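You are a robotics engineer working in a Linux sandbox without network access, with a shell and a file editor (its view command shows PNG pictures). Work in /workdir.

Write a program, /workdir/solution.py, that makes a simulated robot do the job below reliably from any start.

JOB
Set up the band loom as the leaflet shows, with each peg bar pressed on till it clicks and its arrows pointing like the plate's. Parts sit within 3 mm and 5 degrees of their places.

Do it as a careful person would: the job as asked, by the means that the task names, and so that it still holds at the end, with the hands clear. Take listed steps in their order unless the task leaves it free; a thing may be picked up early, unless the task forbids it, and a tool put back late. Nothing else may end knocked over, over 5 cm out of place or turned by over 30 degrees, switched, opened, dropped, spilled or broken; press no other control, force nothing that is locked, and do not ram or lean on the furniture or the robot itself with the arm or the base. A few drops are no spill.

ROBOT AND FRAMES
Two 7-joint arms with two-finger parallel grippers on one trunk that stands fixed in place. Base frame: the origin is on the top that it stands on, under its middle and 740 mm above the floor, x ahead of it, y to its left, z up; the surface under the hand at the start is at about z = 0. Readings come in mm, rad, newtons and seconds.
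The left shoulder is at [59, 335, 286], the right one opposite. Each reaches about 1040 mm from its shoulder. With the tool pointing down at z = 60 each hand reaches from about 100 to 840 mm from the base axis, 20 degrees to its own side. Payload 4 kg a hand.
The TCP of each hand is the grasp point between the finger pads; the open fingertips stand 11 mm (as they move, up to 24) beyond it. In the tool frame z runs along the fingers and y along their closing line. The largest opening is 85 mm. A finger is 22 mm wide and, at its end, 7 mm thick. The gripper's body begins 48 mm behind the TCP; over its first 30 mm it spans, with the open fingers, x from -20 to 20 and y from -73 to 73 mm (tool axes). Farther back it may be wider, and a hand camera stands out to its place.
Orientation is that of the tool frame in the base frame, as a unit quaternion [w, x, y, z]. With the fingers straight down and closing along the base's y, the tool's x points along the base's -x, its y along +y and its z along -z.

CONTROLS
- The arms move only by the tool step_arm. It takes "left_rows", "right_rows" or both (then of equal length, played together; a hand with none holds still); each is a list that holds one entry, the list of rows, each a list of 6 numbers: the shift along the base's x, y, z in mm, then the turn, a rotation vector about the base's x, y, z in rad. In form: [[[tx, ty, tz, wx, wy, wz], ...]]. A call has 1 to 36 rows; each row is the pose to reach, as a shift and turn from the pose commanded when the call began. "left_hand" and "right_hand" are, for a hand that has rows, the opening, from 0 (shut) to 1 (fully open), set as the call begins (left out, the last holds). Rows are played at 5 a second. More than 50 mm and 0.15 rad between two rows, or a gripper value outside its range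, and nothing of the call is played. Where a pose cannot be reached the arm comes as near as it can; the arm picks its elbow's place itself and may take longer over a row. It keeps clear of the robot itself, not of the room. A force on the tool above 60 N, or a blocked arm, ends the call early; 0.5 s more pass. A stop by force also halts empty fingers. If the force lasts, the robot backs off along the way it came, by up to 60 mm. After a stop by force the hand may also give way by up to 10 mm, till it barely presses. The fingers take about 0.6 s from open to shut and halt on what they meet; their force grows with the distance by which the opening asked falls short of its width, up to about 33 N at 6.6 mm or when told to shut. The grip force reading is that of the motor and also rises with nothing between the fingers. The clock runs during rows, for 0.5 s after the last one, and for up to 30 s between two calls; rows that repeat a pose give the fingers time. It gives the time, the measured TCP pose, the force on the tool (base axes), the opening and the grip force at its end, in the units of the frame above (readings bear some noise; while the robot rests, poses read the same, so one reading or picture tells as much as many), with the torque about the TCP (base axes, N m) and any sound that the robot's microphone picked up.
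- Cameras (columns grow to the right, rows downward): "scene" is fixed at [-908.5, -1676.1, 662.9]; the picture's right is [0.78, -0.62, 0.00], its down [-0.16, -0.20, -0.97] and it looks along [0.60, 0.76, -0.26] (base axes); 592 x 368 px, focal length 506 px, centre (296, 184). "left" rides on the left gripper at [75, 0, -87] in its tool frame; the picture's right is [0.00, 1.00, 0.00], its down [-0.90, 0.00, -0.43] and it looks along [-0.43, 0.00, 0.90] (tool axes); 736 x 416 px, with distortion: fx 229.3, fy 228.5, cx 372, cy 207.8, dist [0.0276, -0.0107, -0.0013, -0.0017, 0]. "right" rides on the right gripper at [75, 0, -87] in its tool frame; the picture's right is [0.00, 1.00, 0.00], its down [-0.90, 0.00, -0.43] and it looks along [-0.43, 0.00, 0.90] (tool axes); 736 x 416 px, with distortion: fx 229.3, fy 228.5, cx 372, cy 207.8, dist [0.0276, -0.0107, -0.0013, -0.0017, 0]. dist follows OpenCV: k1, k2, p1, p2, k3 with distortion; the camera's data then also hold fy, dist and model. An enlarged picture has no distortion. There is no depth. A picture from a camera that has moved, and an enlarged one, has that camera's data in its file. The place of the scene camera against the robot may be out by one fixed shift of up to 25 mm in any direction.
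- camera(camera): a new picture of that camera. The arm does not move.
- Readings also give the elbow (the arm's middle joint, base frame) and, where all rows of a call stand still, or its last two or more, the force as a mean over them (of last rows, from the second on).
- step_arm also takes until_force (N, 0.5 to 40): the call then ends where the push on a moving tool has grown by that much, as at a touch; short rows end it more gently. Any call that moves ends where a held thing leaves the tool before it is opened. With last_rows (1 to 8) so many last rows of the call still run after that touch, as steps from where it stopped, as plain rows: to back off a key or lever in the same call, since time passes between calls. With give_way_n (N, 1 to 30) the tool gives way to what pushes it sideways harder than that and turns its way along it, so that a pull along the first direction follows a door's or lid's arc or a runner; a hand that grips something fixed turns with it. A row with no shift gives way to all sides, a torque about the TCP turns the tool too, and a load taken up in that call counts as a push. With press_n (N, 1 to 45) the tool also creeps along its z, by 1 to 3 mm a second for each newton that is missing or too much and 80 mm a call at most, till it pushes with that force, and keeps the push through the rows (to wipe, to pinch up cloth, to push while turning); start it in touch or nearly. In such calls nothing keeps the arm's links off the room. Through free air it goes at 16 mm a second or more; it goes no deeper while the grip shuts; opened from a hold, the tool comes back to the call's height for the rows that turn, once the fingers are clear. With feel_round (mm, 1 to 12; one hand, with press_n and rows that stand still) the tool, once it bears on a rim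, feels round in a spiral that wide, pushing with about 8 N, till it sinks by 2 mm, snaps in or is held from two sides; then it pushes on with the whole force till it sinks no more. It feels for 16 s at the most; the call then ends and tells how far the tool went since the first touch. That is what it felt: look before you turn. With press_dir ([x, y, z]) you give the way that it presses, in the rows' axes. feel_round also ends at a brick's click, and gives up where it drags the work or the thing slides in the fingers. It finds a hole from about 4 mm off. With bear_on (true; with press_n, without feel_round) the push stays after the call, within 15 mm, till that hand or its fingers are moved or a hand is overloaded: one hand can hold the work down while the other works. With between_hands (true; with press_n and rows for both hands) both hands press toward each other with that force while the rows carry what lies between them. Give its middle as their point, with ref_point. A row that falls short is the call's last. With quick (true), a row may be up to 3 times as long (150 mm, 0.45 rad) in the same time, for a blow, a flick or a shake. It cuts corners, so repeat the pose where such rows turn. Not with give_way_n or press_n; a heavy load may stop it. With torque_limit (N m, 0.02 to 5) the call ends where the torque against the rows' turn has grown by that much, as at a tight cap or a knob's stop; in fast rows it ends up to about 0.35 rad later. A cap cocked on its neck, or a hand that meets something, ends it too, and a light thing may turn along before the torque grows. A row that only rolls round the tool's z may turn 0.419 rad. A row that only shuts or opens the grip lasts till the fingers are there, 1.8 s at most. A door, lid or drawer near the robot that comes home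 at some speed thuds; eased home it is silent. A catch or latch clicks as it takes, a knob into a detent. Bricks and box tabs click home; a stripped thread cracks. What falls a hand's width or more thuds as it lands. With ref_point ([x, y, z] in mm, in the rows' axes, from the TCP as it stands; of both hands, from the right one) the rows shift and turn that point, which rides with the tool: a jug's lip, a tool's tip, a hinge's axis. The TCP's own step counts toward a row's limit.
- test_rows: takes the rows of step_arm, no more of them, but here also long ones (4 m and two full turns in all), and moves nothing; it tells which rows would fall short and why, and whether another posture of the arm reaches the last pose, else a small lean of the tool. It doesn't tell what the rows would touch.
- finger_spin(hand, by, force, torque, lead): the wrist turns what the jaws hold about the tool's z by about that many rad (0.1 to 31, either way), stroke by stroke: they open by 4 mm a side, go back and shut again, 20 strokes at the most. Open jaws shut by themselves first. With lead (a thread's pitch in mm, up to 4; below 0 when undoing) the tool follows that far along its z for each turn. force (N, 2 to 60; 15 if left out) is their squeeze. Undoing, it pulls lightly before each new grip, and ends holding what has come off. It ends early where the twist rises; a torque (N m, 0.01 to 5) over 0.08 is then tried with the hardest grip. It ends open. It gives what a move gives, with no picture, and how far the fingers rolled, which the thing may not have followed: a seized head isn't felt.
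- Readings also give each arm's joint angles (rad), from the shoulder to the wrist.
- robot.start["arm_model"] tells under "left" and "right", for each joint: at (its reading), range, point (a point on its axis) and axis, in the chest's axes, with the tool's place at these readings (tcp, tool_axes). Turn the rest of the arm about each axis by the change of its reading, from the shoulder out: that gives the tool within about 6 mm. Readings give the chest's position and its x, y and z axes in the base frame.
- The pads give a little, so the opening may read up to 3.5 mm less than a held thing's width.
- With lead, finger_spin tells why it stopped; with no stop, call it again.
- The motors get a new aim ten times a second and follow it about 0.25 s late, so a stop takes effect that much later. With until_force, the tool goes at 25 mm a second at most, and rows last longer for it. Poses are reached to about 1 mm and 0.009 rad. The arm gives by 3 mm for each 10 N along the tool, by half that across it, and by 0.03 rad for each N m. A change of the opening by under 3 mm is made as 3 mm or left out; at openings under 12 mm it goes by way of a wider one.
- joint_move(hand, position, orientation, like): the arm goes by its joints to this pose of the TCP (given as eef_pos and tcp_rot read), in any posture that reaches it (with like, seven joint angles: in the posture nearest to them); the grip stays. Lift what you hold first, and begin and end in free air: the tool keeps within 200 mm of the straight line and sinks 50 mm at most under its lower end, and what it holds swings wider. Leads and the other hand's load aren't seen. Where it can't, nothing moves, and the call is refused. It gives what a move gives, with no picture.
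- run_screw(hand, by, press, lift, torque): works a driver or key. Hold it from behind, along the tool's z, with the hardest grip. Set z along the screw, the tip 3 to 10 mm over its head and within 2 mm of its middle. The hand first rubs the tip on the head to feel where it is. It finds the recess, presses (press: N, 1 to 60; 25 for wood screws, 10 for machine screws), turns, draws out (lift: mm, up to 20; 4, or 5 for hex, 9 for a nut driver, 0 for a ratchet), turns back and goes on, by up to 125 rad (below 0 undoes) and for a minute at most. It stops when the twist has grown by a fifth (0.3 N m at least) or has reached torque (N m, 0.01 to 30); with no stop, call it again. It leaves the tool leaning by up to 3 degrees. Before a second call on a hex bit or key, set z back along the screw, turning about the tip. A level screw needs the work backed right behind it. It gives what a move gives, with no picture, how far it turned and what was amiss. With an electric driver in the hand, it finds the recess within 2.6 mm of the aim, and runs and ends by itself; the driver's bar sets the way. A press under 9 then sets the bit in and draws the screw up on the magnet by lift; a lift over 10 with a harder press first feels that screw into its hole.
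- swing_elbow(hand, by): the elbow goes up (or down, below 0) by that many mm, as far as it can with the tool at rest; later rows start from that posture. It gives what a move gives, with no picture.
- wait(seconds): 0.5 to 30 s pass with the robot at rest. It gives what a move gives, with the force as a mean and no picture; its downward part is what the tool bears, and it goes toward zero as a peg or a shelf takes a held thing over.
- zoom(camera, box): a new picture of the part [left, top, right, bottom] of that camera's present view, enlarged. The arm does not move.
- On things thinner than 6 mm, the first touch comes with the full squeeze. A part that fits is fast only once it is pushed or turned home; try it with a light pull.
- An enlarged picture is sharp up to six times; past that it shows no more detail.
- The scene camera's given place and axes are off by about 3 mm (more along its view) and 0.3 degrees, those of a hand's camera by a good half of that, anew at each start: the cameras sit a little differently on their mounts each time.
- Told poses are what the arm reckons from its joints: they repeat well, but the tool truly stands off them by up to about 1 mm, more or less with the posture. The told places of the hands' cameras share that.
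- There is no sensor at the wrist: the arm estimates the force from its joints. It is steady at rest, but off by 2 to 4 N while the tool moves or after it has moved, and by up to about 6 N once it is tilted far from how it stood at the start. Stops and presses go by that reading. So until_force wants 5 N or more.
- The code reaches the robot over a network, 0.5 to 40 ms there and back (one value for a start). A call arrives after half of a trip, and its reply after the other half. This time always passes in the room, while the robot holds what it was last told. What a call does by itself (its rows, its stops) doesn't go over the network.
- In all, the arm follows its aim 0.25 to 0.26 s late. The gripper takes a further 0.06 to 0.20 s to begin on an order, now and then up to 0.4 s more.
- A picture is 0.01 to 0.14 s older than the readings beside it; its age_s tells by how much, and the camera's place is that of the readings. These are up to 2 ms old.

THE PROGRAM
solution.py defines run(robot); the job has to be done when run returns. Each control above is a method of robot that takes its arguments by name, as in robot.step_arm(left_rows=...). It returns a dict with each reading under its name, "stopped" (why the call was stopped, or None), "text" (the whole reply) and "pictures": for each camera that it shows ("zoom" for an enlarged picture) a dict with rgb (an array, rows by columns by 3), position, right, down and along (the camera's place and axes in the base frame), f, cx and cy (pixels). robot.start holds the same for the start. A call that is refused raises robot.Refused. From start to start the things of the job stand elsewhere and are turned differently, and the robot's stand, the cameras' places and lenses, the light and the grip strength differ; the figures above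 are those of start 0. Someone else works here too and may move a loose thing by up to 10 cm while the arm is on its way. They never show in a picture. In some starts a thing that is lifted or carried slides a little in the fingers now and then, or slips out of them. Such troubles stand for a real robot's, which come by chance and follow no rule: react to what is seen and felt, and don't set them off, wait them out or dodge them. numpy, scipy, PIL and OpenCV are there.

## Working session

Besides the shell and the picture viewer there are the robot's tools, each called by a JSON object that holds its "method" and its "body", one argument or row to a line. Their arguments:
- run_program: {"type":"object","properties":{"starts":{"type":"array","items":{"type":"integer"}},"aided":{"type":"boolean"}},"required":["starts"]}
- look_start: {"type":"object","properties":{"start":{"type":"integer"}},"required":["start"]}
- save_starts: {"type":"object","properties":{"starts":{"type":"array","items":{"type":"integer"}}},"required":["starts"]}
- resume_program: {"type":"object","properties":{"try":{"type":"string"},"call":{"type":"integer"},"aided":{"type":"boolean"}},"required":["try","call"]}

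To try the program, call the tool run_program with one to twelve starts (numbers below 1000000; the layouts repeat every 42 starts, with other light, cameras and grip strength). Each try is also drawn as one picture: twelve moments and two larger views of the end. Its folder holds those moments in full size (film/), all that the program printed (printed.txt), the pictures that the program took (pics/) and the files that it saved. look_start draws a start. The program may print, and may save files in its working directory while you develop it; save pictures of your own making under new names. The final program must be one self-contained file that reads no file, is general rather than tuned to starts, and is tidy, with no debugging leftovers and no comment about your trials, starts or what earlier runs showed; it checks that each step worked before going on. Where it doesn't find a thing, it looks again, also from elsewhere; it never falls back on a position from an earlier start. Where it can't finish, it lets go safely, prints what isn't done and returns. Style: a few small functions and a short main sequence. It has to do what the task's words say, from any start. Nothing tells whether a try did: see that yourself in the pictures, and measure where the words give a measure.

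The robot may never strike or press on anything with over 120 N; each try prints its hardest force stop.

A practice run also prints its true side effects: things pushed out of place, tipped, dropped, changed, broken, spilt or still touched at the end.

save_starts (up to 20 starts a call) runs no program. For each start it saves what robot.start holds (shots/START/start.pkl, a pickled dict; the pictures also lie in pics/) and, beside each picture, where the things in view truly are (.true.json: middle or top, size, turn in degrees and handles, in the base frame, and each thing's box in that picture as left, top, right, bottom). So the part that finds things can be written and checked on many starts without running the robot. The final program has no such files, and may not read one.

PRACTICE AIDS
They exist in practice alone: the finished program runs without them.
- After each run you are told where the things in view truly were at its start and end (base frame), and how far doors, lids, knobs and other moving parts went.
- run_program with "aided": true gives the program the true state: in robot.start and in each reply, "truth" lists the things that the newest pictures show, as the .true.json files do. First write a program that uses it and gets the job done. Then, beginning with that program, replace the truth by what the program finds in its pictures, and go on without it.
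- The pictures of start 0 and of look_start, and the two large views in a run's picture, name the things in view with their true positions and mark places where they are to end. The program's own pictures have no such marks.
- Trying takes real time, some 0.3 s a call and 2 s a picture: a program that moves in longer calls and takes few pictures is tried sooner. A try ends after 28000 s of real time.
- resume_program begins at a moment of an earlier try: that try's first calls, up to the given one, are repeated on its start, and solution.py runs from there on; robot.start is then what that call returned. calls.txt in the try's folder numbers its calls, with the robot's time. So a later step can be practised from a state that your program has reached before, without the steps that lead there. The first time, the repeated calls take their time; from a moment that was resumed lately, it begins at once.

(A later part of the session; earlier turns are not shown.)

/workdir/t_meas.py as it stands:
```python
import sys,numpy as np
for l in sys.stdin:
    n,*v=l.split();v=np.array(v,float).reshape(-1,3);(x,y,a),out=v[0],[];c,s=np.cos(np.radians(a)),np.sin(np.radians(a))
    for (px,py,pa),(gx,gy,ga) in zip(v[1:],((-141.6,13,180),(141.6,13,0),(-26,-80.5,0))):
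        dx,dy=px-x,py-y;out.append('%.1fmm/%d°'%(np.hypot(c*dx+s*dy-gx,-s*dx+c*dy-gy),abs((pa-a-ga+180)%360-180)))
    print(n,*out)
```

{"method": "run_program", "body": {
  "starts": [124,125,126,127,128,129,130,131,132]
}}

```text
start 124: the program ran to its end; ended at 1004 s after 705 calls; force stops 0; side effects: none; picture: runs/035_start124/film.png
truly, at the start (base frame, mm): loom plate middle [334.0, 64.0, 11.0], turned -55.0 degrees; band cup middle [435.0, 280.0, 13.0], turned -102.0 degrees; band cup middle [451.0, -188.0, 13.0], turned -171.0 degrees; band hook middle [131.0, 10.0, 7.0], turned 86.0 degrees; short peg bar middle [76.0, -42.0, 8.0], turned 94.0 degrees; long peg bar middle [577.0, -161.0, 8.0], turned 36.0 degrees; short peg bar middle [262.0, -302.0, 8.0], turned 156.0 degrees; medium peg bar middle [377.0, -139.0, 8.0], turned -90.0 degrees; medium peg bar middle [124.0, -114.0, 8.0], turned 108.0 degrees; medium peg bar middle [352.0, 577.0, 8.0], turned 162.0 degrees; long peg bar middle [159.0, -257.0, 8.0], turned -35.0 degrees; short peg bar middle [211.0, -137.0, 8.0], turned -41.0 degrees; long peg bar middle [497.0, 505.0, 8.0], turned -172.0 degrees; medium peg bar middle [135.0, 339.0, 8.0], turned 87.0 degrees; medium peg bar middle [332.0, 493.0, 8.0], turned 89.0 degrees; medium peg bar middle [240.0, 374.0, 8.0], turned 116.0 degrees
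truly, at the end (base frame, mm): loom plate middle [329.0, 66.0, 11.0], turned -55.0 degrees; band cup middle [259.0, 191.0, 13.0], turned 124.0 degrees; band cup middle [419.0, -43.0, 13.0], turned -56.0 degrees; band hook middle [248.0, 41.0, 19.0], turned -55.0 degrees; short peg bar middle [253.0, 87.0, 22.0], turned -56.0 degrees; long peg bar middle [392.0, 110.0, 22.0], turned -55.0 degrees; short peg bar middle [339.0, 73.0, 22.0], turned -55.0 degrees; medium peg bar middle [332.0, 141.0, 22.0], turned -56.0 degrees; medium peg bar middle [366.0, 92.0, 22.0], turned -55.0 degrees; medium peg bar middle [347.0, 6.0, 22.0], turned -56.0 degrees; long peg bar middle [287.0, 37.0, 22.0], turned -56.0 degrees; short peg bar middle [426.0, 60.0, 22.0], turned -56.0 degrees; long peg bar middle [373.0, 24.0, 22.0], turned -56.0 degrees; medium peg bar middle [279.0, 105.0, 22.0], turned -55.0 degrees; medium peg bar middle [313.0, 55.0, 22.0], turned -56.0 degrees; medium peg bar middle [400.0, 42.0, 22.0], turned -56.0 degrees
Setback: the part is not where it was
Setback: the part is not where it was
Setback: the part is not where it was
Setback: the part is not where it was
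Setback: stopped in row 4 (left hand): the held thing left the tool
Setback: the part is not where it was
Setback: the part is not where it was
The loom is set up.

start 125: the program ran to its end; ended at 887 s after 599 calls; force stops 0; side effects: none; picture: runs/035_start125/film.png
truly, at the start (base frame, mm): loom plate middle [290.0, 47.0, 11.0], turned -89.0 degrees; band cup middle [4.0, 228.0, 13.0], turned -26.0 degrees; band cup middle [394.0, -193.0, 13.0], turned -2.0 degrees; band hook middle [149.0, 195.0, 7.0], turned 76.0 degrees; short peg bar middle [216.0, -130.0, 8.0], turned -164.0 degrees; long peg bar middle [89.0, -110.0, 8.0], turned 22.0 degrees; short peg bar middle [163.0, -186.0, 8.0], turned 7.0 degrees; medium peg bar middle [474.0, -150.0, 8.0], turned 17.0 degrees; medium peg bar middle [267.0, -190.0, 8.0], turned -156.0 degrees; medium peg bar middle [428.0, 366.0, 8.0], turned 99.0 degrees; long peg bar middle [451.0, -305.0, 8.0], turned 119.0 degrees; short peg bar middle [276.0, -288.0, 8.0], turned 164.0 degrees; long peg bar middle [236.0, 238.0, 8.0], turned 35.0 degrees; medium peg bar middle [531.0, 375.0, 8.0], turned -29.0 degrees; medium peg bar middle [400.0, 232.0, 8.0], turned 143.0 degrees; medium peg bar middle [329.0, 276.0, 8.0], turned -71.0 degrees
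truly, at the end (base frame, mm): loom plate middle [288.0, 47.0, 11.0], turned -89.0 degrees; band cup middle [298.0, 189.0, 13.0], turned 91.0 degrees; band cup middle [304.0, -95.0, 13.0], turned -89.0 degrees; band hook middle [207.0, 71.0, 19.0], turned -89.0 degrees; short peg bar middle [364.0, 108.0, 22.0], turned -89.0 degrees; long peg bar middle [300.0, 107.0, 22.0], turned -89.0 degrees; short peg bar middle [236.0, 106.0, 22.0], turned -89.0 degrees; medium peg bar middle [268.0, 106.0, 22.0], turned -89.0 degrees; medium peg bar middle [334.0, -13.0, 22.0], turned -89.0 degrees; medium peg bar middle [269.0, 46.0, 22.0], turned -89.0 degrees; long peg bar middle [302.0, -13.0, 22.0], turned -89.0 degrees; short peg bar middle [301.0, 47.0, 22.0], turned -89.0 degrees; long peg bar middle [365.0, 48.0, 22.0], turned -89.0 degrees; medium peg bar middle [270.0, -14.0, 22.0], turned -89.0 degrees; medium peg bar middle [332.0, 107.0, 22.0], turned -89.0 degrees; medium peg bar middle [333.0, 47.0, 22.0], turned -89.0 degrees
The loom is set up.

start 126: the program ran to its end; ended at 866 s after 597 calls; force stops 0; side effects: none; picture: runs/035_start126/film.png
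truly, at the start (base frame, mm): loom plate middle [344.0, -35.0, 11.0], turned -99.0 degrees; band cup middle [124.0, 135.0, 13.0], turned -111.0 degrees; band cup middle [208.0, -369.0, 13.0], turned -110.0 degrees; band hook middle [162.0, -101.0, 7.0], turned 50.0 degrees; short peg bar middle [591.0, -290.0, 8.0], turned -10.0 degrees; long peg bar middle [424.0, -303.0, 8.0], turned -92.0 degrees; short peg bar middle [291.0, -341.0, 8.0], turned -112.0 degrees; medium peg bar middle [164.0, -224.0, 8.0], turned -148.0 degrees; medium peg bar middle [363.0, -276.0, 8.0], turned -116.0 degrees; medium peg bar middle [202.0, 429.0, 8.0], turned -13.0 degrees; long peg bar middle [236.0, -241.0, 8.0], turned -99.0 degrees; short peg bar middle [484.0, -333.0, 8.0], turned -79.0 degrees; long peg bar middle [517.0, 372.0, 8.0], turned -104.0 degrees; medium peg bar middle [305.0, 355.0, 8.0], turned 77.0 degrees; medium peg bar middle [415.0, 374.0, 8.0], turned -77.0 degrees; medium peg bar middle [95.0, 11.0, 8.0], turned -97.0 degrees
truly, at the end (base frame, mm): loom plate middle [340.0, -37.0, 11.0], turned -99.0 degrees; band cup middle [375.0, 101.0, 13.0], turned 80.0 degrees; band cup middle [330.0, -179.0, 13.0], turned -99.0 degrees; band hook middle [264.0, 1.0, 19.0], turned -99.0 degrees; short peg bar middle [280.0, -88.0, 22.0], turned -99.0 degrees; long peg bar middle [362.0, 20.0, 22.0], turned -99.0 degrees; short peg bar middle [406.0, -108.0, 22.0], turned -99.0 degrees; medium peg bar middle [384.0, -44.0, 22.0], turned -99.0 degrees; medium peg bar middle [394.0, 15.0, 22.0], turned -99.0 degrees; medium peg bar middle [311.0, -93.0, 22.0], turned -99.0 degrees; long peg bar middle [416.0, -49.0, 22.0], turned -99.0 degrees; short peg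 bar middle [299.0, 30.0, 22.0], turned -99.0 degrees; long peg bar middle [289.0, -29.0, 22.0], turned -99.0 degrees; medium peg bar middle [375.0, -103.0, 22.0], turned -99.0 degrees; medium peg bar middle [330.0, 25.0, 22.0], turned -99.0 degrees; medium peg bar middle [321.0, -34.0, 22.0], turned -99.0 degrees
The loom is set up.

start 127: the program ran to its end; ended at 890 s after 612 calls; force stops 0; side effects: none; picture: runs/035_start127/film.png
truly, at the start (base frame, mm): loom plate middle [396.0, 132.0, 11.0], turned -88.0 degrees; band cup middle [372.0, 508.0, 13.0], turned 58.0 degrees; band cup middle [566.0, -148.0, 13.0], turned 79.0 degrees; band hook middle [120.0, 220.0, 7.0], turned 140.0 degrees; short peg bar middle [269.0, -53.0, 8.0], turned 155.0 degrees; long peg bar middle [350.0, -58.0, 8.0], turned 70.0 degrees; short peg bar middle [118.0, -16.0, 8.0], turned -120.0 degrees; medium peg bar middle [245.0, -238.0, 8.0], turned 132.0 degrees; medium peg bar middle [331.0, -205.0, 8.0], turned -141.0 degrees; medium peg bar middle [285.0, 399.0, 8.0], turned 77.0 degrees; long peg bar middle [257.0, -128.0, 8.0], turned 72.0 degrees; short peg bar middle [469.0, -41.0, 8.0], turned -119.0 degrees; long peg bar middle [133.0, 76.0, 8.0], turned 138.0 degrees; medium peg bar middle [190.0, 521.0, 8.0], turned -1.0 degrees; medium peg bar middle [387.0, 387.0, 8.0], turned 107.0 degrees; short peg bar middle [194.0, 340.0, 8.0], turned -89.0 degrees
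truly, at the end (base frame, mm): loom plate middle [391.0, 131.0, 11.0], turned -88.0 degrees; band cup middle [399.0, 273.0, 13.0], turned 92.0 degrees; band cup middle [408.0, -11.0, 13.0], turned -88.0 degrees; band hook middle [309.0, 153.0, 19.0], turned -88.0 degrees; short peg bar middle [470.0, 73.0, 22.0], turned -89.0 degrees; long peg bar middle [402.0, 191.0, 22.0], turned -89.0 degrees; short peg bar middle [342.0, 69.0, 22.0], turned -88.0 degrees; medium peg bar middle [370.0, 190.0, 22.0], turned -88.0 degrees; medium peg bar middle [438.0, 72.0, 22.0], turned -88.0 degrees; medium peg bar middle [436.0, 132.0, 22.0], turned -88.0 degrees; long peg bar middle [340.0, 129.0, 22.0], turned -88.0 degrees; short peg bar middle [466.0, 193.0, 22.0], turned -88.0 degrees; long peg bar middle [406.0, 71.0, 22.0], turned -88.0 degrees; medium peg bar middle [374.0, 70.0, 22.0], turned -88.0 degrees; medium peg bar middle [372.0, 130.0, 22.0], turned -88.0 degrees; medium peg bar middle [434.0, 192.0, 22.0], turned -88.0 degrees
Setback: stopped in row 6 (right hand): the held thing left the tool
Setback: the grip missed
The loom is set up.

start 128: the program ran to its end; ended at 958 s after 631 calls; force stops 0; side effects: none; picture: runs/035_start128/film.png
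truly, at the start (base frame, mm): loom plate middle [275.0, 100.0, 11.0], turned -90.0 degrees; band cup middle [224.0, 340.0, 13.0], turned 12.0 degrees; band cup middle [443.0, -231.0, 13.0], turned 55.0 degrees; band hook middle [139.0, -39.0, 7.0], turned 89.0 degrees; short peg bar middle [391.0, -87.0, 8.0], turned 142.0 degrees; long peg bar middle [201.0, -143.0, 8.0], turned 69.0 degrees; short peg bar middle [353.0, -199.0, 8.0], turned -2.0 degrees; medium peg bar middle [265.0, -74.0, 8.0], turned -102.0 degrees; medium peg bar middle [96.0, 75.0, 8.0], turned 161.0 degrees; medium peg bar middle [11.0, 165.0, 8.0], turned -160.0 degrees; long peg bar middle [209.0, -237.0, 8.0], turned -148.0 degrees; short peg bar middle [327.0, -268.0, 8.0], turned 38.0 degrees; long peg bar middle [317.0, 298.0, 8.0], turned -80.0 degrees; medium peg bar middle [153.0, 346.0, 8.0], turned 98.0 degrees; medium peg bar middle [156.0, 545.0, 8.0], turned -136.0 degrees; medium peg bar middle [510.0, 374.0, 8.0], turned -38.0 degrees
truly, at the end (base frame, mm): loom plate middle [271.0, 98.0, 11.0], turned -90.0 degrees; band cup middle [284.0, 240.0, 13.0], turned 90.0 degrees; band cup middle [283.0, -44.0, 13.0], turned -91.0 degrees; band hook middle [190.0, 124.0, 19.0], turned -90.0 degrees; short peg bar middle [348.0, 38.0, 22.0], turned -90.0 degrees; long peg bar middle [284.0, 158.0, 22.0], turned -90.0 degrees; short peg bar middle [284.0, 98.0, 22.0], turned -90.0 degrees; medium peg bar middle [316.0, 158.0, 22.0], turned -90.0 degrees; medium peg bar middle [316.0, 98.0, 22.0], turned -90.0 degrees; medium peg bar middle [252.0, 158.0, 22.0], turned -90.0 degrees; long peg bar middle [284.0, 38.0, 22.0], turned -90.0 degrees; short peg bar middle [220.0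, 158.0, 22.0], turned -90.0 degrees; long peg bar middle [348.0, 98.0, 22.0], turned -90.0 degrees; medium peg bar middle [316.0, 38.0, 22.0], turned -90.0 degrees; medium peg bar middle [252.0, 38.0, 22.0], turned -91.0 degrees; medium peg bar middle [252.0, 98.0, 22.0], turned -90.0 degrees
The loom is set up.

start 129: the program ran to its end; ended at 961 s after 688 calls; force stops 0; side effects: none; picture: runs/035_start129/film.png
truly, at the start (base frame, mm): loom plate middle [359.0, -121.0, 11.0], turned -91.0 degrees; band cup middle [423.0, 63.0, 13.0], turned -70.0 degrees; band cup middle [569.0, -391.0, 13.0], turned -23.0 degrees; band hook middle [240.0, 108.0, 7.0], turned 175.0 degrees; short peg bar middle [300.0, -383.0, 8.0], turned 85.0 degrees; long peg bar middle [295.0, -286.0, 8.0], turned -6.0 degrees; short peg bar middle [218.0, -130.0, 8.0], turned -89.0 degrees; medium peg bar middle [366.0, -350.0, 8.0], turned -139.0 degrees; medium peg bar middle [265.0, -484.0, 8.0], turned 59.0 degrees; short peg bar middle [201.0, -291.0, 8.0], turned 4.0 degrees; long peg bar middle [375.0, 342.0, 8.0], turned -121.0 degrees; medium peg bar middle [288.0, 290.0, 8.0], turned 1.0 degrees; short peg bar middle [82.0, 131.0, 8.0], turned 168.0 degrees; long peg bar middle [276.0, 197.0, 8.0], turned 24.0 degrees; short peg bar middle [487.0, 172.0, 8.0], turned 12.0 degrees; leaflet middle [582.0, -100.0, 133.0], turned -90.0 degrees
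truly, at the end (base frame, mm): loom plate middle [354.0, -121.0, 11.0], turned -91.0 degrees; band cup middle [370.0, 20.0, 13.0], turned 89.0 degrees; band cup middle [363.0, -262.0, 13.0], turned -92.0 degrees; band hook middle [274.0, -95.0, 19.0], turned -92.0 degrees; short peg bar middle [367.0, -121.0, 22.0], turned -92.0 degrees; long peg bar middle [431.0, -123.0, 22.0], turned -92.0 degrees; short peg bar middle [433.0, -63.0, 22.0], turned -92.0 degrees; medium peg bar middle [401.0, -62.0, 22.0], turned -91.0 degrees; medium peg bar middle [335.0, -120.0, 22.0], turned -92.0 degrees; medium peg bar middle [334.0, -180.0, 22.0], turned -92.0 degrees; long peg bar middle [369.0, -61.0, 22.0], turned -91.0 degrees; short peg bar middle [430.0, -183.0, 22.0], turned -91.0 degrees; long peg bar middle [303.0, -119.0, 22.0], turned -92.0 degrees; medium peg bar middle [337.0, -60.0, 22.0], turned -91.0 degrees; medium peg bar middle [398.0, -182.0, 22.0], turned -92.0 degrees; medium peg bar middle [399.0, -122.0, 22.0], turned -91.0 degrees
Setback: stopped in row 9 (right hand): the held thing left the tool
Setback: stopped in row 4 (right hand): the held thing left the tool
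Setback: stopped in row 3 (left hand): the held thing left the tool
Setback: the part has slid in the fingers
The loom is set up.

start 130: the program ran to its end; ended at 936 s after 659 calls; force stops 0; side effects: none; picture: runs/035_start130/film.png
truly, at the start (base frame, mm): loom plate middle [388.0, 63.0, 11.0], turned -89.0 degrees; band cup middle [330.0, 266.0, 13.0], turned 51.0 degrees; band cup middle [429.0, -331.0, 13.0], turned 142.0 degrees; band hook middle [188.0, 344.0, 7.0], turned -132.0 degrees; short peg bar middle [292.0, -322.0, 8.0], turned -29.0 degrees; long peg bar middle [152.0, -172.0, 8.0], turned 164.0 degrees; short peg bar middle [92.0, 2.0, 8.0], turned 19.0 degrees; medium peg bar middle [349.0, -129.0, 8.0], turned 77.0 degrees; medium peg bar middle [275.0, -112.0, 8.0], turned -12.0 degrees; medium peg bar middle [427.0, 326.0, 8.0], turned 90.0 degrees; long peg bar middle [268.0, -258.0, 8.0], turned -164.0 degrees; short peg bar middle [439.0, -261.0, 8.0], turned 169.0 degrees; long peg bar middle [219.0, 32.0, 8.0], turned -174.0 degrees; medium peg bar middle [330.0, 371.0, 8.0], turned -150.0 degrees; medium peg bar middle [597.0, 296.0, 8.0], turned -171.0 degrees; medium peg bar middle [340.0, 496.0, 8.0], turned 146.0 degrees
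truly, at the end (base frame, mm): loom plate middle [380.0, 64.0, 11.0], turned -89.0 degrees; band cup middle [391.0, 206.0, 13.0], turned 91.0 degrees; band cup middle [396.0, -77.0, 13.0], turned -89.0 degrees; band hook middle [299.0, 89.0, 19.0], turned -89.0 degrees; short peg bar middle [330.0, 3.0, 22.0], turned -89.0 degrees; long peg bar middle [394.0, 4.0, 22.0], turned -89.0 degrees; short peg bar middle [328.0, 123.0, 22.0], turned -89.0 degrees; medium peg bar middle [424.0, 125.0, 22.0], turned -89.0 degrees; medium peg bar middle [425.0, 65.0, 22.0], turned -89.0 degrees; medium peg bar middle [426.0, 5.0, 22.0], turned -89.0 degrees; long peg bar middle [329.0, 63.0, 22.0], turned -89.0 degrees; short peg bar middle [458.0, 6.0, 22.0], turned -89.0 degrees; long peg bar middle [457.0, 66.0, 22.0], turned -89.0 degrees; medium peg bar middle [360.0, 124.0, 22.0], turned -89.0 degrees; medium peg bar middle [361.0, 64.0, 22.0], turned -89.0 degrees; medium peg bar middle [362.0, 4.0, 22.0], turned -89.0 degrees
Setback: stopped in row 1 (right hand): the held thing left the tool
Setback: stopped in row 4 (right hand): the held thing left the tool
Setback: stopped in row 7 (left hand): the held thing left the tool
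Setback: stopped in row 3 (left hand): the held thing left the tool
Setback: stopped in row 6 (right hand): the held thing left the tool
The loom is set up.

start 131: the program ran to its end; ended at 901 s after 624 calls; force stops 0; side effects: none; picture: runs/035_start131/film.png
truly, at the start (base frame, mm): loom plate middle [375.0, 0.0, 11.0], turned -90.0 degrees; band cup middle [558.0, 356.0, 13.0], turned 94.0 degrees; band cup middle [331.0, -264.0, 13.0], turned -165.0 degrees; band hook middle [211.0, -194.0, 7.0], turned 94.0 degrees; short peg bar middle [216.0, -42.0, 8.0], turned -59.0 degrees; long peg bar middle [498.0, -284.0, 8.0], turned 49.0 degrees; short peg bar middle [327.0, -350.0, 8.0], turned 177.0 degrees; medium peg bar middle [402.0, -197.0, 8.0], turned 172.0 degrees; medium peg bar middle [176.0, -390.0, 8.0], turned 172.0 degrees; medium peg bar middle [585.0, 273.0, 8.0], turned 111.0 degrees; long peg bar middle [446.0, -398.0, 8.0], turned -6.0 degrees; short peg bar middle [259.0, -346.0, 8.0], turned 138.0 degrees; long peg bar middle [386.0, 226.0, 8.0], turned 164.0 degrees; medium peg bar middle [142.0, -15.0, 8.0], turned -45.0 degrees; medium peg bar middle [334.0, 430.0, 8.0], turned -39.0 degrees; medium peg bar middle [430.0, 295.0, 8.0], turned 134.0 degrees
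truly, at the end (base frame, mm): loom plate middle [371.0, 0.0, 11.0], turned -90.0 degrees; band cup middle [385.0, 141.0, 13.0], turned 90.0 degrees; band cup middle [383.0, -142.0, 13.0], turned -90.0 degrees; band hook middle [290.0, 25.0, 19.0], turned -90.0 degrees; short peg bar middle [448.0, 60.0, 22.0], turned -90.0 degrees; long peg bar middle [383.0, -60.0, 22.0], turned -91.0 degrees; short peg bar middle [384.0, 0.0, 22.0], turned -90.0 degrees; medium peg bar middle [416.0, 60.0, 22.0], turned -90.0 degrees; medium peg bar middle [351.0, -60.0, 22.0], turned -90.0 degrees; medium peg bar middle [352.0, 0.0, 22.0], turned -90.0 degrees; long peg bar middle [320.0, 0.0, 22.0], turned -90.0 degrees; short peg bar middle [447.0, -60.0, 22.0], turned -90.0 degrees; long peg bar middle [448.0, 0.0, 22.0], turned -90.0 degrees; medium peg bar middle [352.0, 60.0, 22.0], turned -90.0 degrees; medium peg bar middle [415.0, -60.0, 22.0], turned -90.0 degrees; medium peg bar middle [416.0, 0.0, 22.0], turned -90.0 degrees
Setback: the part is not where it was
The loom is set up.

start 132: the program ran to its end; ended at 906 s after 620 calls; force stops 0; side effects: none; picture: runs/035_start132/film.png
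truly, at the start (base frame, mm): loom plate middle [357.0, 18.0, 11.0], turned -9.0 degrees; band cup middle [267.0, 510.0, 13.0], turned 179.0 degrees; band cup middle [463.0, -197.0, 13.0], turned -178.0 degrees; short peg bar middle [120.0, -53.0, 8.0], turned 177.0 degrees; long peg bar middle [370.0, -383.0, 8.0], turned 173.0 degrees; short peg bar middle [470.0, -287.0, 8.0], turned 9.0 degrees; medium peg bar middle [235.0, -230.0, 8.0], turned 61.0 degrees; medium peg bar middle [279.0, -331.0, 8.0], turned 29.0 degrees; medium peg bar middle [398.0, 185.0, 8.0], turned 93.0 degrees; long peg bar middle [114.0, 40.0, 8.0], turned 1.0 degrees; short peg bar middle [344.0, -175.0, 8.0], turned 74.0 degrees; long peg bar middle [223.0, 220.0, 8.0], turned 100.0 degrees; medium peg bar middle [409.0, 321.0, 8.0], turned 48.0 degrees; medium peg bar middle [509.0, 338.0, 8.0], turned -172.0 degrees; medium peg bar middle [477.0, 199.0, 8.0], turned -96.0 degrees; short peg bar middle [492.0, 406.0, 8.0], turned -168.0 degrees
truly, at the end (base frame, mm): loom plate middle [350.0, 19.0, 11.0], turned -9.0 degrees; band cup middle [212.0, 55.0, 13.0], turned 171.0 degrees; band cup middle [492.0, 9.0, 13.0], turned -10.0 degrees; band hook middle [312.0, -56.0, 19.0], turned -9.0 degrees; short peg bar middle [283.0, -22.0, 22.0], turned -9.0 degrees; long peg bar middle [342.0, -31.0, 22.0], turned -9.0 degrees; short peg bar middle [422.0, 85.0, 22.0], turned -9.0 degrees; medium peg bar middle [417.0, 54.0, 22.0], turned -10.0 degrees; medium peg bar middle [347.0, 0.0, 22.0], turned -9.0 degrees; medium peg bar middle [298.0, 73.0, 22.0], turned -9.0 degrees; long peg bar middle [411.0, 22.0, 22.0], turned -9.0 degrees; short peg bar middle [303.0, 105.0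, 22.0], turned -10.0 degrees; long peg bar middle [293.0, 42.0, 22.0], turned -9.0 degrees; medium peg bar middle [288.0, 10.0, 22.0], turned -9.0 degrees; medium peg bar middle [406.0, -9.0, 22.0], turned -9.0 degrees; medium peg bar middle [357.0, 63.0, 22.0], turned -9.0 degrees
Setback: stopped in row 3 (left hand): the held thing left the tool
The loom is set up.
```

```bash
cd /workdir; cat > /tmp/m35 <<'EOF'
124 329 66 -55 259 191 124 419 -43 -56 248 41 -55
125 288 47 -89 298 189 91 304 -95 -89 207 71 -89
126 340 -37 -99 375 101 80 330 -179 -99 264 1 -99
127 391 131 -88 399 273 92 408 -11 -88 309 153 -88
128 271 98 -90 284 240 90 283 -44 -91 190 124 -90
129 354 -121 -91 370 20 89 363 -262 -92 274 -95 -92
130 380 64 -89 391 206 91 396 -77 -89 299 89 -89
131 371 0 -90 385 141 90 383 -142 -90 290 25 -90
132 350 19 -9 212 55 171 492 9 -10 312 -56 -9
EOF
python3 t_meas.py < /tmp/m35; python3 t_fin.py 035 $(awk '{print $1":"$2","$3","$4}' /tmp/m35)
```

```text
124 1.7mm/1° 1.9mm/1° 0.2mm/0°
125 0.6mm/0° 0.8mm/0° 0.6mm/0°
126 0.2mm/1° 0.7mm/0° 0.6mm/0°
127 0.1mm/0° 1.3mm/0° 1.3mm/0°
128 0.4mm/0° 1.1mm/1° 0.5mm/0°
129 0.6mm/0° 1.7mm/1° 1.4mm/1°
130 0.5mm/0° 0.6mm/0° 0.4mm/0°
131 1.2mm/0° 1.1mm/0° 1.1mm/0°
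132 1.0mm/0° 0.7mm/1° 0.5mm/0°
```

View /workdir/v/fin_035.png

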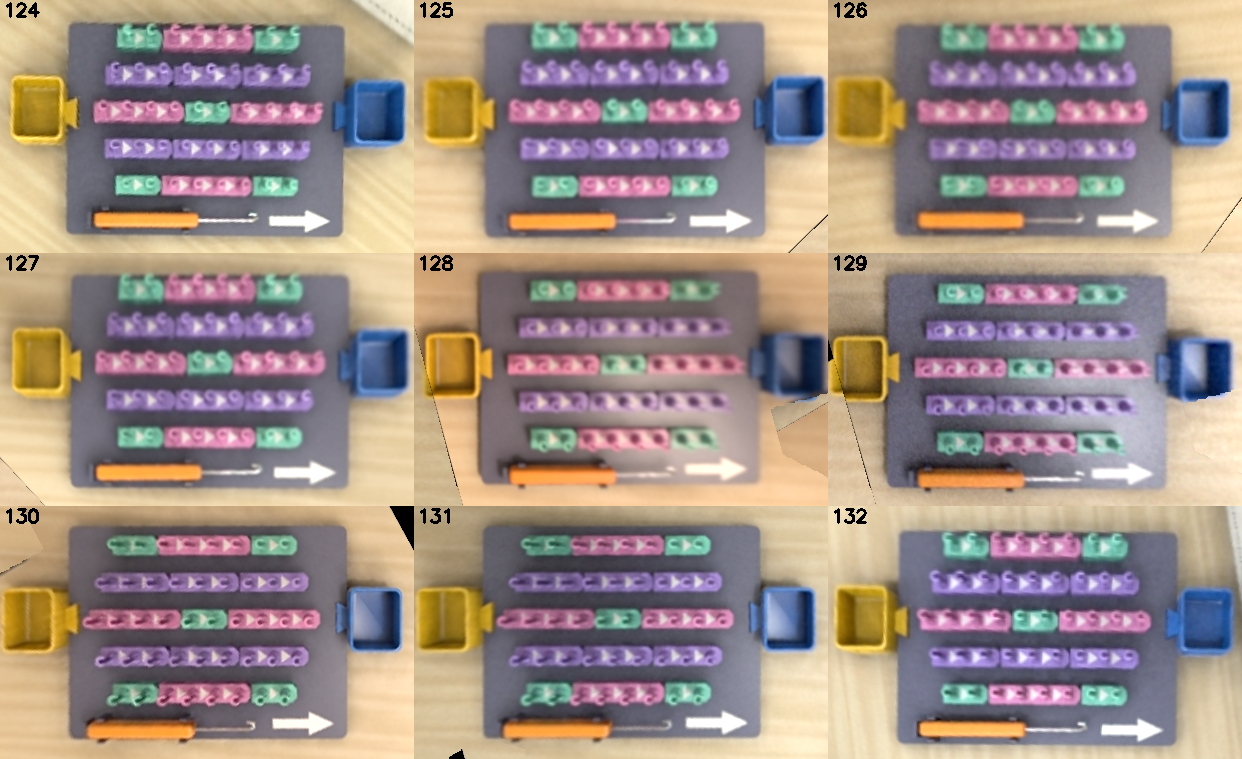

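{"method": "run_program", "body": {
  "starts": [133,134,135,136,137,138,139,140,141]
}}

```text
start 133: the program ran to its end; ended at 974 s after 659 calls; force stops 0; side effects: none; picture: runs/036_start133/film.png
truly, at the start (base frame, mm): loom plate middle [352.0, 226.0, 11.0], turned -100.0 degrees; band cup middle [414.0, 423.0, 13.0], turned -141.0 degrees; band cup middle [499.0, -38.0, 13.0], turned -59.0 degrees; band hook middle [135.0, 321.0, 7.0], turned -84.0 degrees; short peg bar middle [184.0, 160.0, 8.0], turned -117.0 degrees; long peg bar middle [299.0, -8.0, 8.0], turned 10.0 degrees; short peg bar middle [124.0, -39.0, 8.0], turned 177.0 degrees; medium peg bar middle [327.0, -98.0, 8.0], turned -171.0 degrees; medium peg bar middle [216.0, -142.0, 8.0], turned -35.0 degrees; medium peg bar middle [285.0, 568.0, 8.0], turned 81.0 degrees; long peg bar middle [402.0, -31.0, 8.0], turned 143.0 degrees; short peg bar middle [93.0, 202.0, 8.0], turned -156.0 degrees; long peg bar middle [347.0, 728.0, 8.0], turned -118.0 degrees; medium peg bar middle [477.0, 620.0, 8.0], turned 112.0 degrees; medium peg bar middle [321.0, 437.0, 8.0], turned 7.0 degrees; medium peg bar middle [318.0, 629.0, 8.0], turned 1.0 degrees
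truly, at the end (base frame, mm): loom plate middle [348.0, 227.0, 11.0], turned -100.0 degrees; band cup middle [385.0, 364.0, 13.0], turned 81.0 degrees; band cup middle [337.0, 86.0, 13.0], turned -99.0 degrees; band hook middle [273.0, 266.0, 19.0], turned -100.0 degrees; short peg bar middle [434.0, 274.0, 22.0], turned -100.0 degrees; long peg bar middle [424.0, 214.0, 22.0], turned -100.0 degrees; short peg bar middle [308.0, 295.0, 22.0], turned -100.0 degrees; medium peg bar middle [392.0, 220.0, 22.0], turned -100.0 degrees; medium peg bar middle [339.0, 290.0, 22.0], turned -100.0 degrees; medium peg bar middle [382.0, 161.0, 22.0], turned -100.0 degrees; long peg bar middle [371.0, 284.0, 22.0], turned -100.0 degrees; short peg bar middle [361.0, 225.0, 22.0], turned -99.0 degrees; long peg bar middle [298.0, 236.0, 22.0], turned -100.0 degrees; medium peg bar middle [319.0, 172.0, 22.0], turned -99.0 degrees; medium peg bar middle [402.0, 279.0, 22.0], turned -99.0 degrees; medium peg bar middle [329.0, 231.0, 22.0], turned -99.0 degrees
Setback: the grip missed
Setback: the part is not where it was
The loom is set up.

start 134: the program ran to its end; ended at 894 s after 615 calls; force stops 0; side effects: none; picture: runs/036_start134/film.png
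truly, at the start (base frame, mm): loom plate middle [325.0, 100.0, 11.0], turned -90.0 degrees; band cup middle [322.0, 424.0, 13.0], turned -85.0 degrees; band cup middle [272.0, -105.0, 13.0], turned -6.0 degrees; band hook middle [137.0, 22.0, 7.0], turned 54.0 degrees; short peg bar middle [448.0, -87.0, 8.0], turned -103.0 degrees; long peg bar middle [260.0, -195.0, 8.0], turned -116.0 degrees; short peg bar middle [432.0, -204.0, 8.0], turned -37.0 degrees; medium peg bar middle [194.0, -102.0, 8.0], turned -65.0 degrees; medium peg bar middle [372.0, -152.0, 8.0], turned 90.0 degrees; medium peg bar middle [198.0, 338.0, 8.0], turned 34.0 degrees; long peg bar middle [79.0, -200.0, 8.0], turned -137.0 degrees; short peg bar middle [358.0, -80.0, 8.0], turned 120.0 degrees; long peg bar middle [485.0, 451.0, 8.0], turned -158.0 degrees; medium peg bar middle [96.0, 227.0, 8.0], turned -152.0 degrees; medium peg bar middle [332.0, 571.0, 8.0], turned 105.0 degrees; medium peg bar middle [400.0, 273.0, 8.0], turned 54.0 degrees
truly, at the end (base frame, mm): loom plate middle [320.0, 101.0, 11.0], turned -89.0 degrees; band cup middle [332.0, 243.0, 13.0], turned 90.0 degrees; band cup middle [334.0, -41.0, 13.0], turned -90.0 degrees; band hook middle [240.0, 125.0, 19.0], turned -89.0 degrees; short peg bar middle [398.0, 42.0, 22.0], turned -90.0 degrees; long peg bar middle [397.0, 102.0, 22.0], turned -89.0 degrees; short peg bar middle [269.0, 160.0, 22.0], turned -89.0 degrees; medium peg bar middle [365.0, 101.0, 22.0], turned -90.0 degrees; medium peg bar middle [366.0, 41.0, 22.0], turned -89.0 degrees; medium peg bar middle [301.0, 161.0, 22.0], turned -89.0 degrees; long peg bar middle [334.0, 41.0, 22.0], turned -89.0 degrees; short peg bar middle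 [397.0, 162.0, 22.0], turned -89.0 degrees; long peg bar middle [333.0, 161.0, 22.0], turned -89.0 degrees; medium peg bar middle [301.0, 101.0, 22.0], turned -90.0 degrees; medium peg bar middle [302.0, 41.0, 22.0], turned -89.0 degrees; medium peg bar middle [365.0, 161.0, 22.0], turned -89.0 degrees
The loom is set up.

start 135: the program ran to its end; ended at 913 s after 652 calls; force stops 0; side effects: none; picture: runs/036_start135/film.png
truly, at the start (base frame, mm): loom plate middle [375.0, 50.0, 11.0], turned -90.0 degrees; band cup middle [342.0, 367.0, 13.0], turned 175.0 degrees; band cup middle [524.0, -204.0, 13.0], turned -173.0 degrees; band hook middle [220.0, 65.0, 7.0], turned -91.0 degrees; short peg bar middle [256.0, -243.0, 8.0], turned 68.0 degrees; long peg bar middle [156.0, 6.0, 8.0], turned -83.0 degrees; short peg bar middle [320.0, -219.0, 8.0], turned -8.0 degrees; medium peg bar middle [240.0, -93.0, 8.0], turned 97.0 degrees; medium peg bar middle [333.0, -141.0, 8.0], turned 172.0 degrees; medium peg bar middle [417.0, 397.0, 8.0], turned -58.0 degrees; long peg bar middle [153.0, -107.0, 8.0], turned -18.0 degrees; short peg bar middle [203.0, -192.0, 8.0], turned -180.0 degrees; medium peg bar middle [560.0, 389.0, 8.0], turned -67.0 degrees; medium peg bar middle [469.0, 221.0, 8.0], turned -13.0 degrees; short peg bar middle [411.0, 278.0, 8.0], turned -9.0 degrees; long peg bar middle [304.0, 278.0, 8.0], turned -125.0 degrees
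truly, at the end (base frame, mm): loom plate middle [370.0, 52.0, 11.0], turned -90.0 degrees; band cup middle [383.0, 193.0, 13.0], turned 90.0 degrees; band cup middle [383.0, -91.0, 13.0], turned -90.0 degrees; band hook middle [290.0, 76.0, 19.0], turned -90.0 degrees; short peg bar middle [319.0, 112.0, 22.0], turned -90.0 degrees; long peg bar middle [383.0, -8.0, 22.0], turned -90.0 degrees; short peg bar middle [447.0, -8.0, 22.0], turned -90.0 degrees; medium peg bar middle [415.0, 52.0, 22.0], turned -90.0 degrees; medium peg bar middle [415.0, -8.0, 22.0], turned -90.0 degrees; medium peg bar middle [351.0, 112.0, 22.0], turned -90.0 degrees; long peg bar middle [383.0, 112.0, 22.0], turned -90.0 degrees; short peg bar middle [383.0, 52.0, 22.0], turned -90.0 degrees; long peg bar middle [319.0, 52.0, 22.0], turned -90.0 degrees; medium peg bar middle [351.0, -8.0, 22.0], turned -90.0 degrees; medium peg bar middle [415.0, 112.0, 22.0], turned -90.0 degrees; medium peg bar middle [351.0, 52.0, 22.0], turned -90.0 degrees
Setback: stopped in row 7 (left hand): the held thing left the tool
Setback: stopped in row 3 (left hand): the force on the tool changed by as much as was asked
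The loom is set up.

start 136: the program ran to its end; ended at 805 s after 569 calls; force stops 0; side effects: none; picture: runs/036_start136/film.png
truly, at the start (base frame, mm): loom plate middle [401.0, -27.0, 11.0], turned -89.0 degrees; band cup middle [434.0, 188.0, 13.0], turned -1.0 degrees; band cup middle [269.0, -338.0, 13.0], turned -109.0 degrees; band hook middle [270.0, -87.0, 7.0], turned -93.0 degrees; short peg bar middle [482.0, -224.0, 8.0], turned -139.0 degrees; long peg bar middle [131.0, -146.0, 8.0], turned -105.0 degrees; short peg bar middle [351.0, -408.0, 8.0], turned -178.0 degrees; medium peg bar middle [461.0, -289.0, 8.0], turned -175.0 degrees; medium peg bar middle [383.0, -212.0, 8.0], turned -42.0 degrees; long peg bar middle [551.0, -365.0, 8.0], turned -158.0 degrees; short peg bar middle [179.0, -294.0, 8.0], turned 169.0 degrees; long peg bar middle [303.0, 277.0, 8.0], turned -173.0 degrees; medium peg bar middle [592.0, 214.0, 8.0], turned -78.0 degrees; medium peg bar middle [503.0, 269.0, 8.0], turned -150.0 degrees; medium peg bar middle [426.0, 333.0, 8.0], turned 159.0 degrees; short peg bar middle [304.0, 214.0, 8.0], turned -43.0 degrees
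truly, at the end (base frame, mm): loom plate middle [395.0, -25.0, 11.0], turned -89.0 degrees; band cup middle [405.0, 117.0, 13.0], turned 91.0 degrees; band cup middle [411.0, -166.0, 13.0], turned -89.0 degrees; band hook middle [314.0, -1.0, 19.0], turned -89.0 degrees; short peg bar middle [471.0, 37.0, 22.0], turned -89.0 degrees; long peg bar middle [407.0, 35.0, 22.0], turned -89.0 degrees; short peg bar middle [343.0, 34.0, 22.0], turned -89.0 degrees; medium peg bar middle [440.0, -24.0, 22.0], turned -89.0 degrees; medium peg bar middle [439.0, 36.0, 22.0], turned -89.0 degrees; medium peg bar middle [376.0, -25.0, 22.0], turned -89.0 degrees; long peg bar middle [344.0, -26.0, 22.0], turned -89.0 degrees; short peg bar middle [408.0, -25.0, 22.0], turned -89.0 degrees; long peg bar middle [409.0, -85.0, 22.0], turned -89.0 degrees; medium peg bar middle [377.0, -85.0, 22.0], turned -88.0 degrees; medium peg bar middle [441.0, -84.0, 22.0], turned -89.0 degrees; medium peg bar middle [375.0, 35.0, 22.0], turned -89.0 degrees
The loom is set up.

start 137: the program ran to its end; ended at 880 s after 611 calls; force stops 0; side effects: none; picture: runs/036_start137/film.png
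truly, at the start (base frame, mm): loom plate middle [362.0, -46.0, 11.0], turned -17.0 degrees; band cup middle [366.0, 154.0, 13.0], turned -118.0 degrees; band cup middle [321.0, -364.0, 13.0], turned 5.0 degrees; band hook middle [131.0, 21.0, 7.0], turned -49.0 degrees; short peg bar middle [424.0, -430.0, 8.0], turned -25.0 degrees; long peg bar middle [444.0, -223.0, 8.0], turned -22.0 degrees; short peg bar middle [588.0, -384.0, 8.0], turned 17.0 degrees; medium peg bar middle [448.0, -323.0, 8.0], turned -173.0 degrees; medium peg bar middle [71.0, -161.0, 8.0], turned -115.0 degrees; medium peg bar middle [251.0, 327.0, 8.0], turned 87.0 degrees; long peg bar middle [140.0, -142.0, 8.0], turned 102.0 degrees; short peg bar middle [259.0, -277.0, 8.0], turned -116.0 degrees; long peg bar middle [417.0, 371.0, 8.0], turned -171.0 degrees; medium peg bar middle [321.0, 357.0, 8.0], turned 117.0 degrees; medium peg bar middle [453.0, 224.0, 8.0], turned 175.0 degrees; medium peg bar middle [240.0, 158.0, 8.0], turned -163.0 degrees
truly, at the end (base frame, mm): loom plate middle [357.0, -45.0, 11.0], turned -17.0 degrees; band cup middle [225.0, 9.0, 13.0], turned 163.0 degrees; band cup middle [496.0, -74.0, 13.0], turned -17.0 degrees; band hook middle [309.0, -115.0, 19.0], turned -17.0 degrees; short peg bar middle [285.0, -76.0, 22.0], turned -17.0 degrees; long peg bar middle [380.0, 29.0, 22.0], turned -17.0 degrees; short peg bar middle [399.0, -111.0, 22.0], turned -17.0 degrees; medium peg bar middle [428.0, -19.0, 22.0], turned -17.0 degrees; medium peg bar middle [294.0, -46.0, 22.0], turned -18.0 degrees; medium peg bar middle [351.0, -63.0, 22.0], turned -17.0 degrees; long peg bar middle [303.0, -15.0, 22.0], turned -17.0 degrees; short peg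 bar middle [437.0, 11.0, 22.0], turned -17.0 degrees; long peg bar middle [342.0, -94.0, 22.0], turned -17.0 degrees; medium peg bar middle [409.0, -81.0, 22.0], turned -17.0 degrees; medium peg bar middle [370.0, -2.0, 22.0], turned -17.0 degrees; medium peg bar middle [313.0, 16.0, 22.0], turned -17.0 degrees
Setback: stopped in row 3 (right hand): the held thing left the tool
Setback: stopped in row 20 (left hand): the held thing left the tool
The loom is set up.

start 138: the program ran to its end; ended at 905 s after 596 calls; force stops 0; side effects: none; picture: runs/036_start138/film.png
truly, at the start (base frame, mm): loom plate middle [333.0, 290.0, 11.0], turned -91.0 degrees; band cup middle [402.0, 476.0, 13.0], turned 8.0 degrees; band cup middle [267.0, 85.0, 13.0], turned 102.0 degrees; short peg bar middle [408.0, 76.0, 8.0], turned 137.0 degrees; long peg bar middle [221.0, -30.0, 8.0], turned 100.0 degrees; short peg bar middle [337.0, -4.0, 8.0], turned 65.0 degrees; medium peg bar middle [469.0, 5.0, 8.0], turned -163.0 degrees; medium peg bar middle [345.0, -109.0, 8.0], turned -130.0 degrees; medium peg bar middle [270.0, 679.0, 8.0], turned -134.0 degrees; long peg bar middle [-19.0, 208.0, 8.0], turned 45.0 degrees; short peg bar middle [185.0, 165.0, 8.0], turned 59.0 degrees; long peg bar middle [297.0, 497.0, 8.0], turned -4.0 degrees; medium peg bar middle [35.0, 609.0, 8.0], turned 136.0 degrees; medium peg bar middle [396.0, 566.0, 8.0], turned 97.0 degrees; medium peg bar middle [498.0, 624.0, 8.0], turned 125.0 degrees; short peg bar middle [209.0, 565.0, 8.0], turned 137.0 degrees
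truly, at the end (base frame, mm): loom plate middle [322.0, 257.0, 11.0], turned -91.0 degrees; band cup middle [338.0, 399.0, 13.0], turned 89.0 degrees; band cup middle [334.0, 116.0, 13.0], turned -91.0 degrees; band hook middle [242.0, 284.0, 19.0], turned -91.0 degrees; short peg bar middle [399.0, 196.0, 22.0], turned -91.0 degrees; long peg bar middle [335.0, 197.0, 22.0], turned -91.0 degrees; short peg bar middle [335.0, 257.0, 22.0], turned -91.0 degrees; medium peg bar middle [368.0, 317.0, 22.0], turned -91.0 degrees; medium peg bar middle [367.0, 197.0, 22.0], turned -91.0 degrees; medium peg bar middle [303.0, 258.0, 22.0], turned -91.0 degrees; long peg bar middle [271.0, 258.0, 22.0], turned -90.0 degrees; short peg bar middle [400.0, 316.0, 22.0], turned -91.0 degrees; long peg bar middle [336.0, 317.0, 22.0], turned -91.0 degrees; medium peg bar middle [303.0, 198.0, 22.0], turned -91.0 degrees; medium peg bar middle [367.0, 257.0, 22.0], turned -91.0 degrees; medium peg bar middle [304.0, 318.0, 22.0], turned -90.0 degrees
Setback: stopped in row 6 (left hand): the held thing left the tool
The loom is set up.

start 139: the program ran to its end; ended at 975 s after 661 calls; force stops 0; side effects: none; picture: runs/036_start139/film.png
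truly, at the start (base frame, mm): loom plate middle [362.0, 173.0, 11.0], turned -94.0 degrees; band cup middle [506.0, 463.0, 13.0], turned 142.0 degrees; band cup middle [234.0, -124.0, 13.0], turned -84.0 degrees; band hook middle [306.0, -62.0, 7.0], turned 174.0 degrees; short peg bar middle [184.0, 86.0, 8.0], turned -163.0 degrees; long peg bar middle [572.0, -125.0, 8.0], turned 93.0 degrees; short peg bar middle [390.0, -239.0, 8.0], turned 128.0 degrees; medium peg bar middle [115.0, 60.0, 8.0], turned -37.0 degrees; medium peg bar middle [461.0, -122.0, 8.0], turned -60.0 degrees; medium peg bar middle [403.0, 538.0, 8.0], turned -20.0 degrees; long peg bar middle [243.0, -263.0, 8.0], turned -172.0 degrees; short peg bar middle [279.0, -201.0, 8.0], turned 124.0 degrees; long peg bar middle [342.0, 425.0, 8.0], turned 156.0 degrees; medium peg bar middle [377.0, 353.0, 8.0], turned 27.0 degrees; medium peg bar middle [246.0, 452.0, 8.0], turned 127.0 degrees; short peg bar middle [231.0, 544.0, 8.0], turned -123.0 degrees
truly, at the end (base frame, mm): loom plate middle [356.0, 171.0, 11.0], turned -93.0 degrees; band cup middle [376.0, 311.0, 13.0], turned 87.0 degrees; band cup middle [362.0, 29.0, 13.0], turned -92.0 degrees; band hook middle [276.0, 201.0, 19.0], turned -93.0 degrees; short peg bar middle [436.0, 227.0, 22.0], turned -93.0 degrees; long peg bar middle [305.0, 173.0, 22.0], turned -93.0 degrees; short peg bar middle [308.0, 233.0, 22.0], turned -93.0 degrees; medium peg bar middle [334.0, 112.0, 22.0], turned -93.0 degrees; medium peg bar middle [398.0, 109.0, 22.0], turned -93.0 degrees; medium peg bar middle [340.0, 232.0, 22.0], turned -93.0 degrees; long peg bar middle [366.0, 110.0, 22.0], turned -93.0 degrees; short peg bar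 middle [430.0, 107.0, 22.0], turned -93.0 degrees; long peg bar middle [433.0, 167.0, 22.0], turned -93.0 degrees; medium peg bar middle [337.0, 172.0, 22.0], turned -93.0 degrees; medium peg bar middle [404.0, 229.0, 22.0], turned -93.0 degrees; medium peg bar middle [401.0, 169.0, 22.0], turned -93.0 degrees
Setback: stopped in row 23 (left hand): the held thing left the tool
Setback: the part has slid in the fingers
Setback: stopped in row 8 (left hand): the held thing left the tool
Setback: the part does not go in
The loom is set up.

start 140: the program ran to its end; ended at 952 s after 658 calls; force stops 0; side effects: none; picture: runs/036_start140/film.png
truly, at the start (base frame, mm): loom plate middle [375.0, 150.0, 11.0], turned -90.0 degrees; band cup middle [272.0, -35.0, 13.0], turned -168.0 degrees; band hook middle [486.0, 365.0, 7.0], turned 75.0 degrees; short peg bar middle [346.0, -91.0, 8.0], turned 25.0 degrees; long peg bar middle [229.0, -203.0, 8.0], turned 50.0 degrees; short peg bar middle [466.0, -47.0, 8.0], turned 43.0 degrees; medium peg bar middle [546.0, -192.0, 8.0], turned 130.0 degrees; medium peg bar middle [185.0, 181.0, 8.0], turned 35.0 degrees; medium peg bar middle [137.0, 262.0, 8.0], turned 119.0 degrees; long peg bar middle [332.0, -196.0, 8.0], turned -65.0 degrees; short peg bar middle [450.0, -166.0, 8.0], turned -156.0 degrees; long peg bar middle [150.0, 583.0, 8.0], turned -66.0 degrees; medium peg bar middle [317.0, 462.0, 8.0], turned 96.0 degrees; medium peg bar middle [444.0, 480.0, 8.0], turned 173.0 degrees; medium peg bar middle [289.0, 603.0, 8.0], turned -69.0 degrees; short peg bar middle [619.0, 468.0, 8.0], turned -33.0 degrees
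truly, at the end (base frame, mm): loom plate middle [370.0, 153.0, 11.0], turned -90.0 degrees; band cup middle [381.0, 294.0, 13.0], turned 91.0 degrees; band cup middle [383.0, 10.0, 13.0], turned -90.0 degrees; band hook middle [289.0, 179.0, 19.0], turned -90.0 degrees; short peg bar middle [447.0, 93.0, 22.0], turned -90.0 degrees; long peg bar middle [383.0, 93.0, 22.0], turned -90.0 degrees; short peg bar middle [447.0, 213.0, 22.0], turned -90.0 degrees; medium peg bar middle [415.0, 93.0, 22.0], turned -90.0 degrees; medium peg bar middle [351.0, 152.0, 22.0], turned -90.0 degrees; medium peg bar middle [351.0, 92.0, 22.0], turned -90.0 degrees; long peg bar middle [383.0, 213.0, 22.0], turned -90.0 degrees; short peg bar middle [383.0, 153.0, 22.0], turned -90.0 degrees; long peg bar middle [319.0, 152.0, 22.0], turned -90.0 degrees; medium peg bar middle [415.0, 213.0, 22.0], turned -90.0 degrees; medium peg bar middle [415.0, 153.0, 22.0], turned -90.0 degrees; medium peg bar middle [351.0, 212.0, 22.0], turned -89.0 degrees
Setback: stopped in row 4 (left hand): the held thing left the tool
Setback: stopped in row 21 (left hand): the held thing left the tool
Setback: the part is not where it was
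Setback: the plate is not where it was
The loom is set up.

start 141: the program ran to its end; ended at 846 s after 585 calls; force stops 0; side effects: none; picture: runs/036_start141/film.png
truly, at the start (base frame, mm): loom plate middle [375.0, 50.0, 11.0], turned -90.0 degrees; band cup middle [479.0, 264.0, 13.0], turned 84.0 degrees; band cup middle [472.0, -146.0, 13.0], turned 76.0 degrees; band hook middle [139.0, -116.0, 7.0], turned -93.0 degrees; short peg bar middle [410.0, -296.0, 8.0], turned 47.0 degrees; long peg bar middle [302.0, -322.0, 8.0], turned -172.0 degrees; short peg bar middle [287.0, -132.0, 8.0], turned -106.0 degrees; medium peg bar middle [526.0, -330.0, 8.0], turned 160.0 degrees; medium peg bar middle [338.0, -221.0, 8.0], turned 2.0 degrees; medium peg bar middle [236.0, 112.0, 8.0], turned 106.0 degrees; long peg bar middle [234.0, -107.0, 8.0], turned 99.0 degrees; short peg bar middle [575.0, -260.0, 8.0], turned 125.0 degrees; long peg bar middle [391.0, 214.0, 8.0], turned -165.0 degrees; medium peg bar middle [408.0, 410.0, 8.0], turned -96.0 degrees; medium peg bar middle [289.0, 259.0, 8.0], turned 147.0 degrees; medium peg bar middle [254.0, 401.0, 8.0], turned 170.0 degrees
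truly, at the end (base frame, mm): loom plate middle [370.0, 51.0, 11.0], turned -91.0 degrees; band cup middle [385.0, 193.0, 13.0], turned 89.0 degrees; band cup middle [382.0, -92.0, 13.0], turned -91.0 degrees; band hook middle [290.0, 77.0, 19.0], turned -91.0 degrees; short peg bar middle [383.0, 51.0, 22.0], turned -91.0 degrees; long peg bar middle [383.0, -9.0, 22.0], turned -91.0 degrees; short peg bar middle [447.0, -10.0, 22.0], turned -91.0 degrees; medium peg bar middle [351.0, -9.0, 22.0], turned -91.0 degrees; medium peg bar middle [415.0, -10.0, 22.0], turned -91.0 degrees; medium peg bar middle [416.0, 110.0, 22.0], turned -90.0 degrees; long peg bar middle [384.0, 111.0, 22.0], turned -91.0 degrees; short peg bar middle [319.0, -9.0, 22.0], turned -91.0 degrees; long peg bar middle [447.0, 50.0, 22.0], turned -91.0 degrees; medium peg bar middle [352.0, 111.0, 22.0], turned -90.0 degrees; medium peg bar middle [415.0, 50.0, 22.0], turned -91.0 degrees; medium peg bar middle [351.0, 51.0, 22.0], turned -90.0 degrees
Setback: the part is not where it was
The loom is set up.
```

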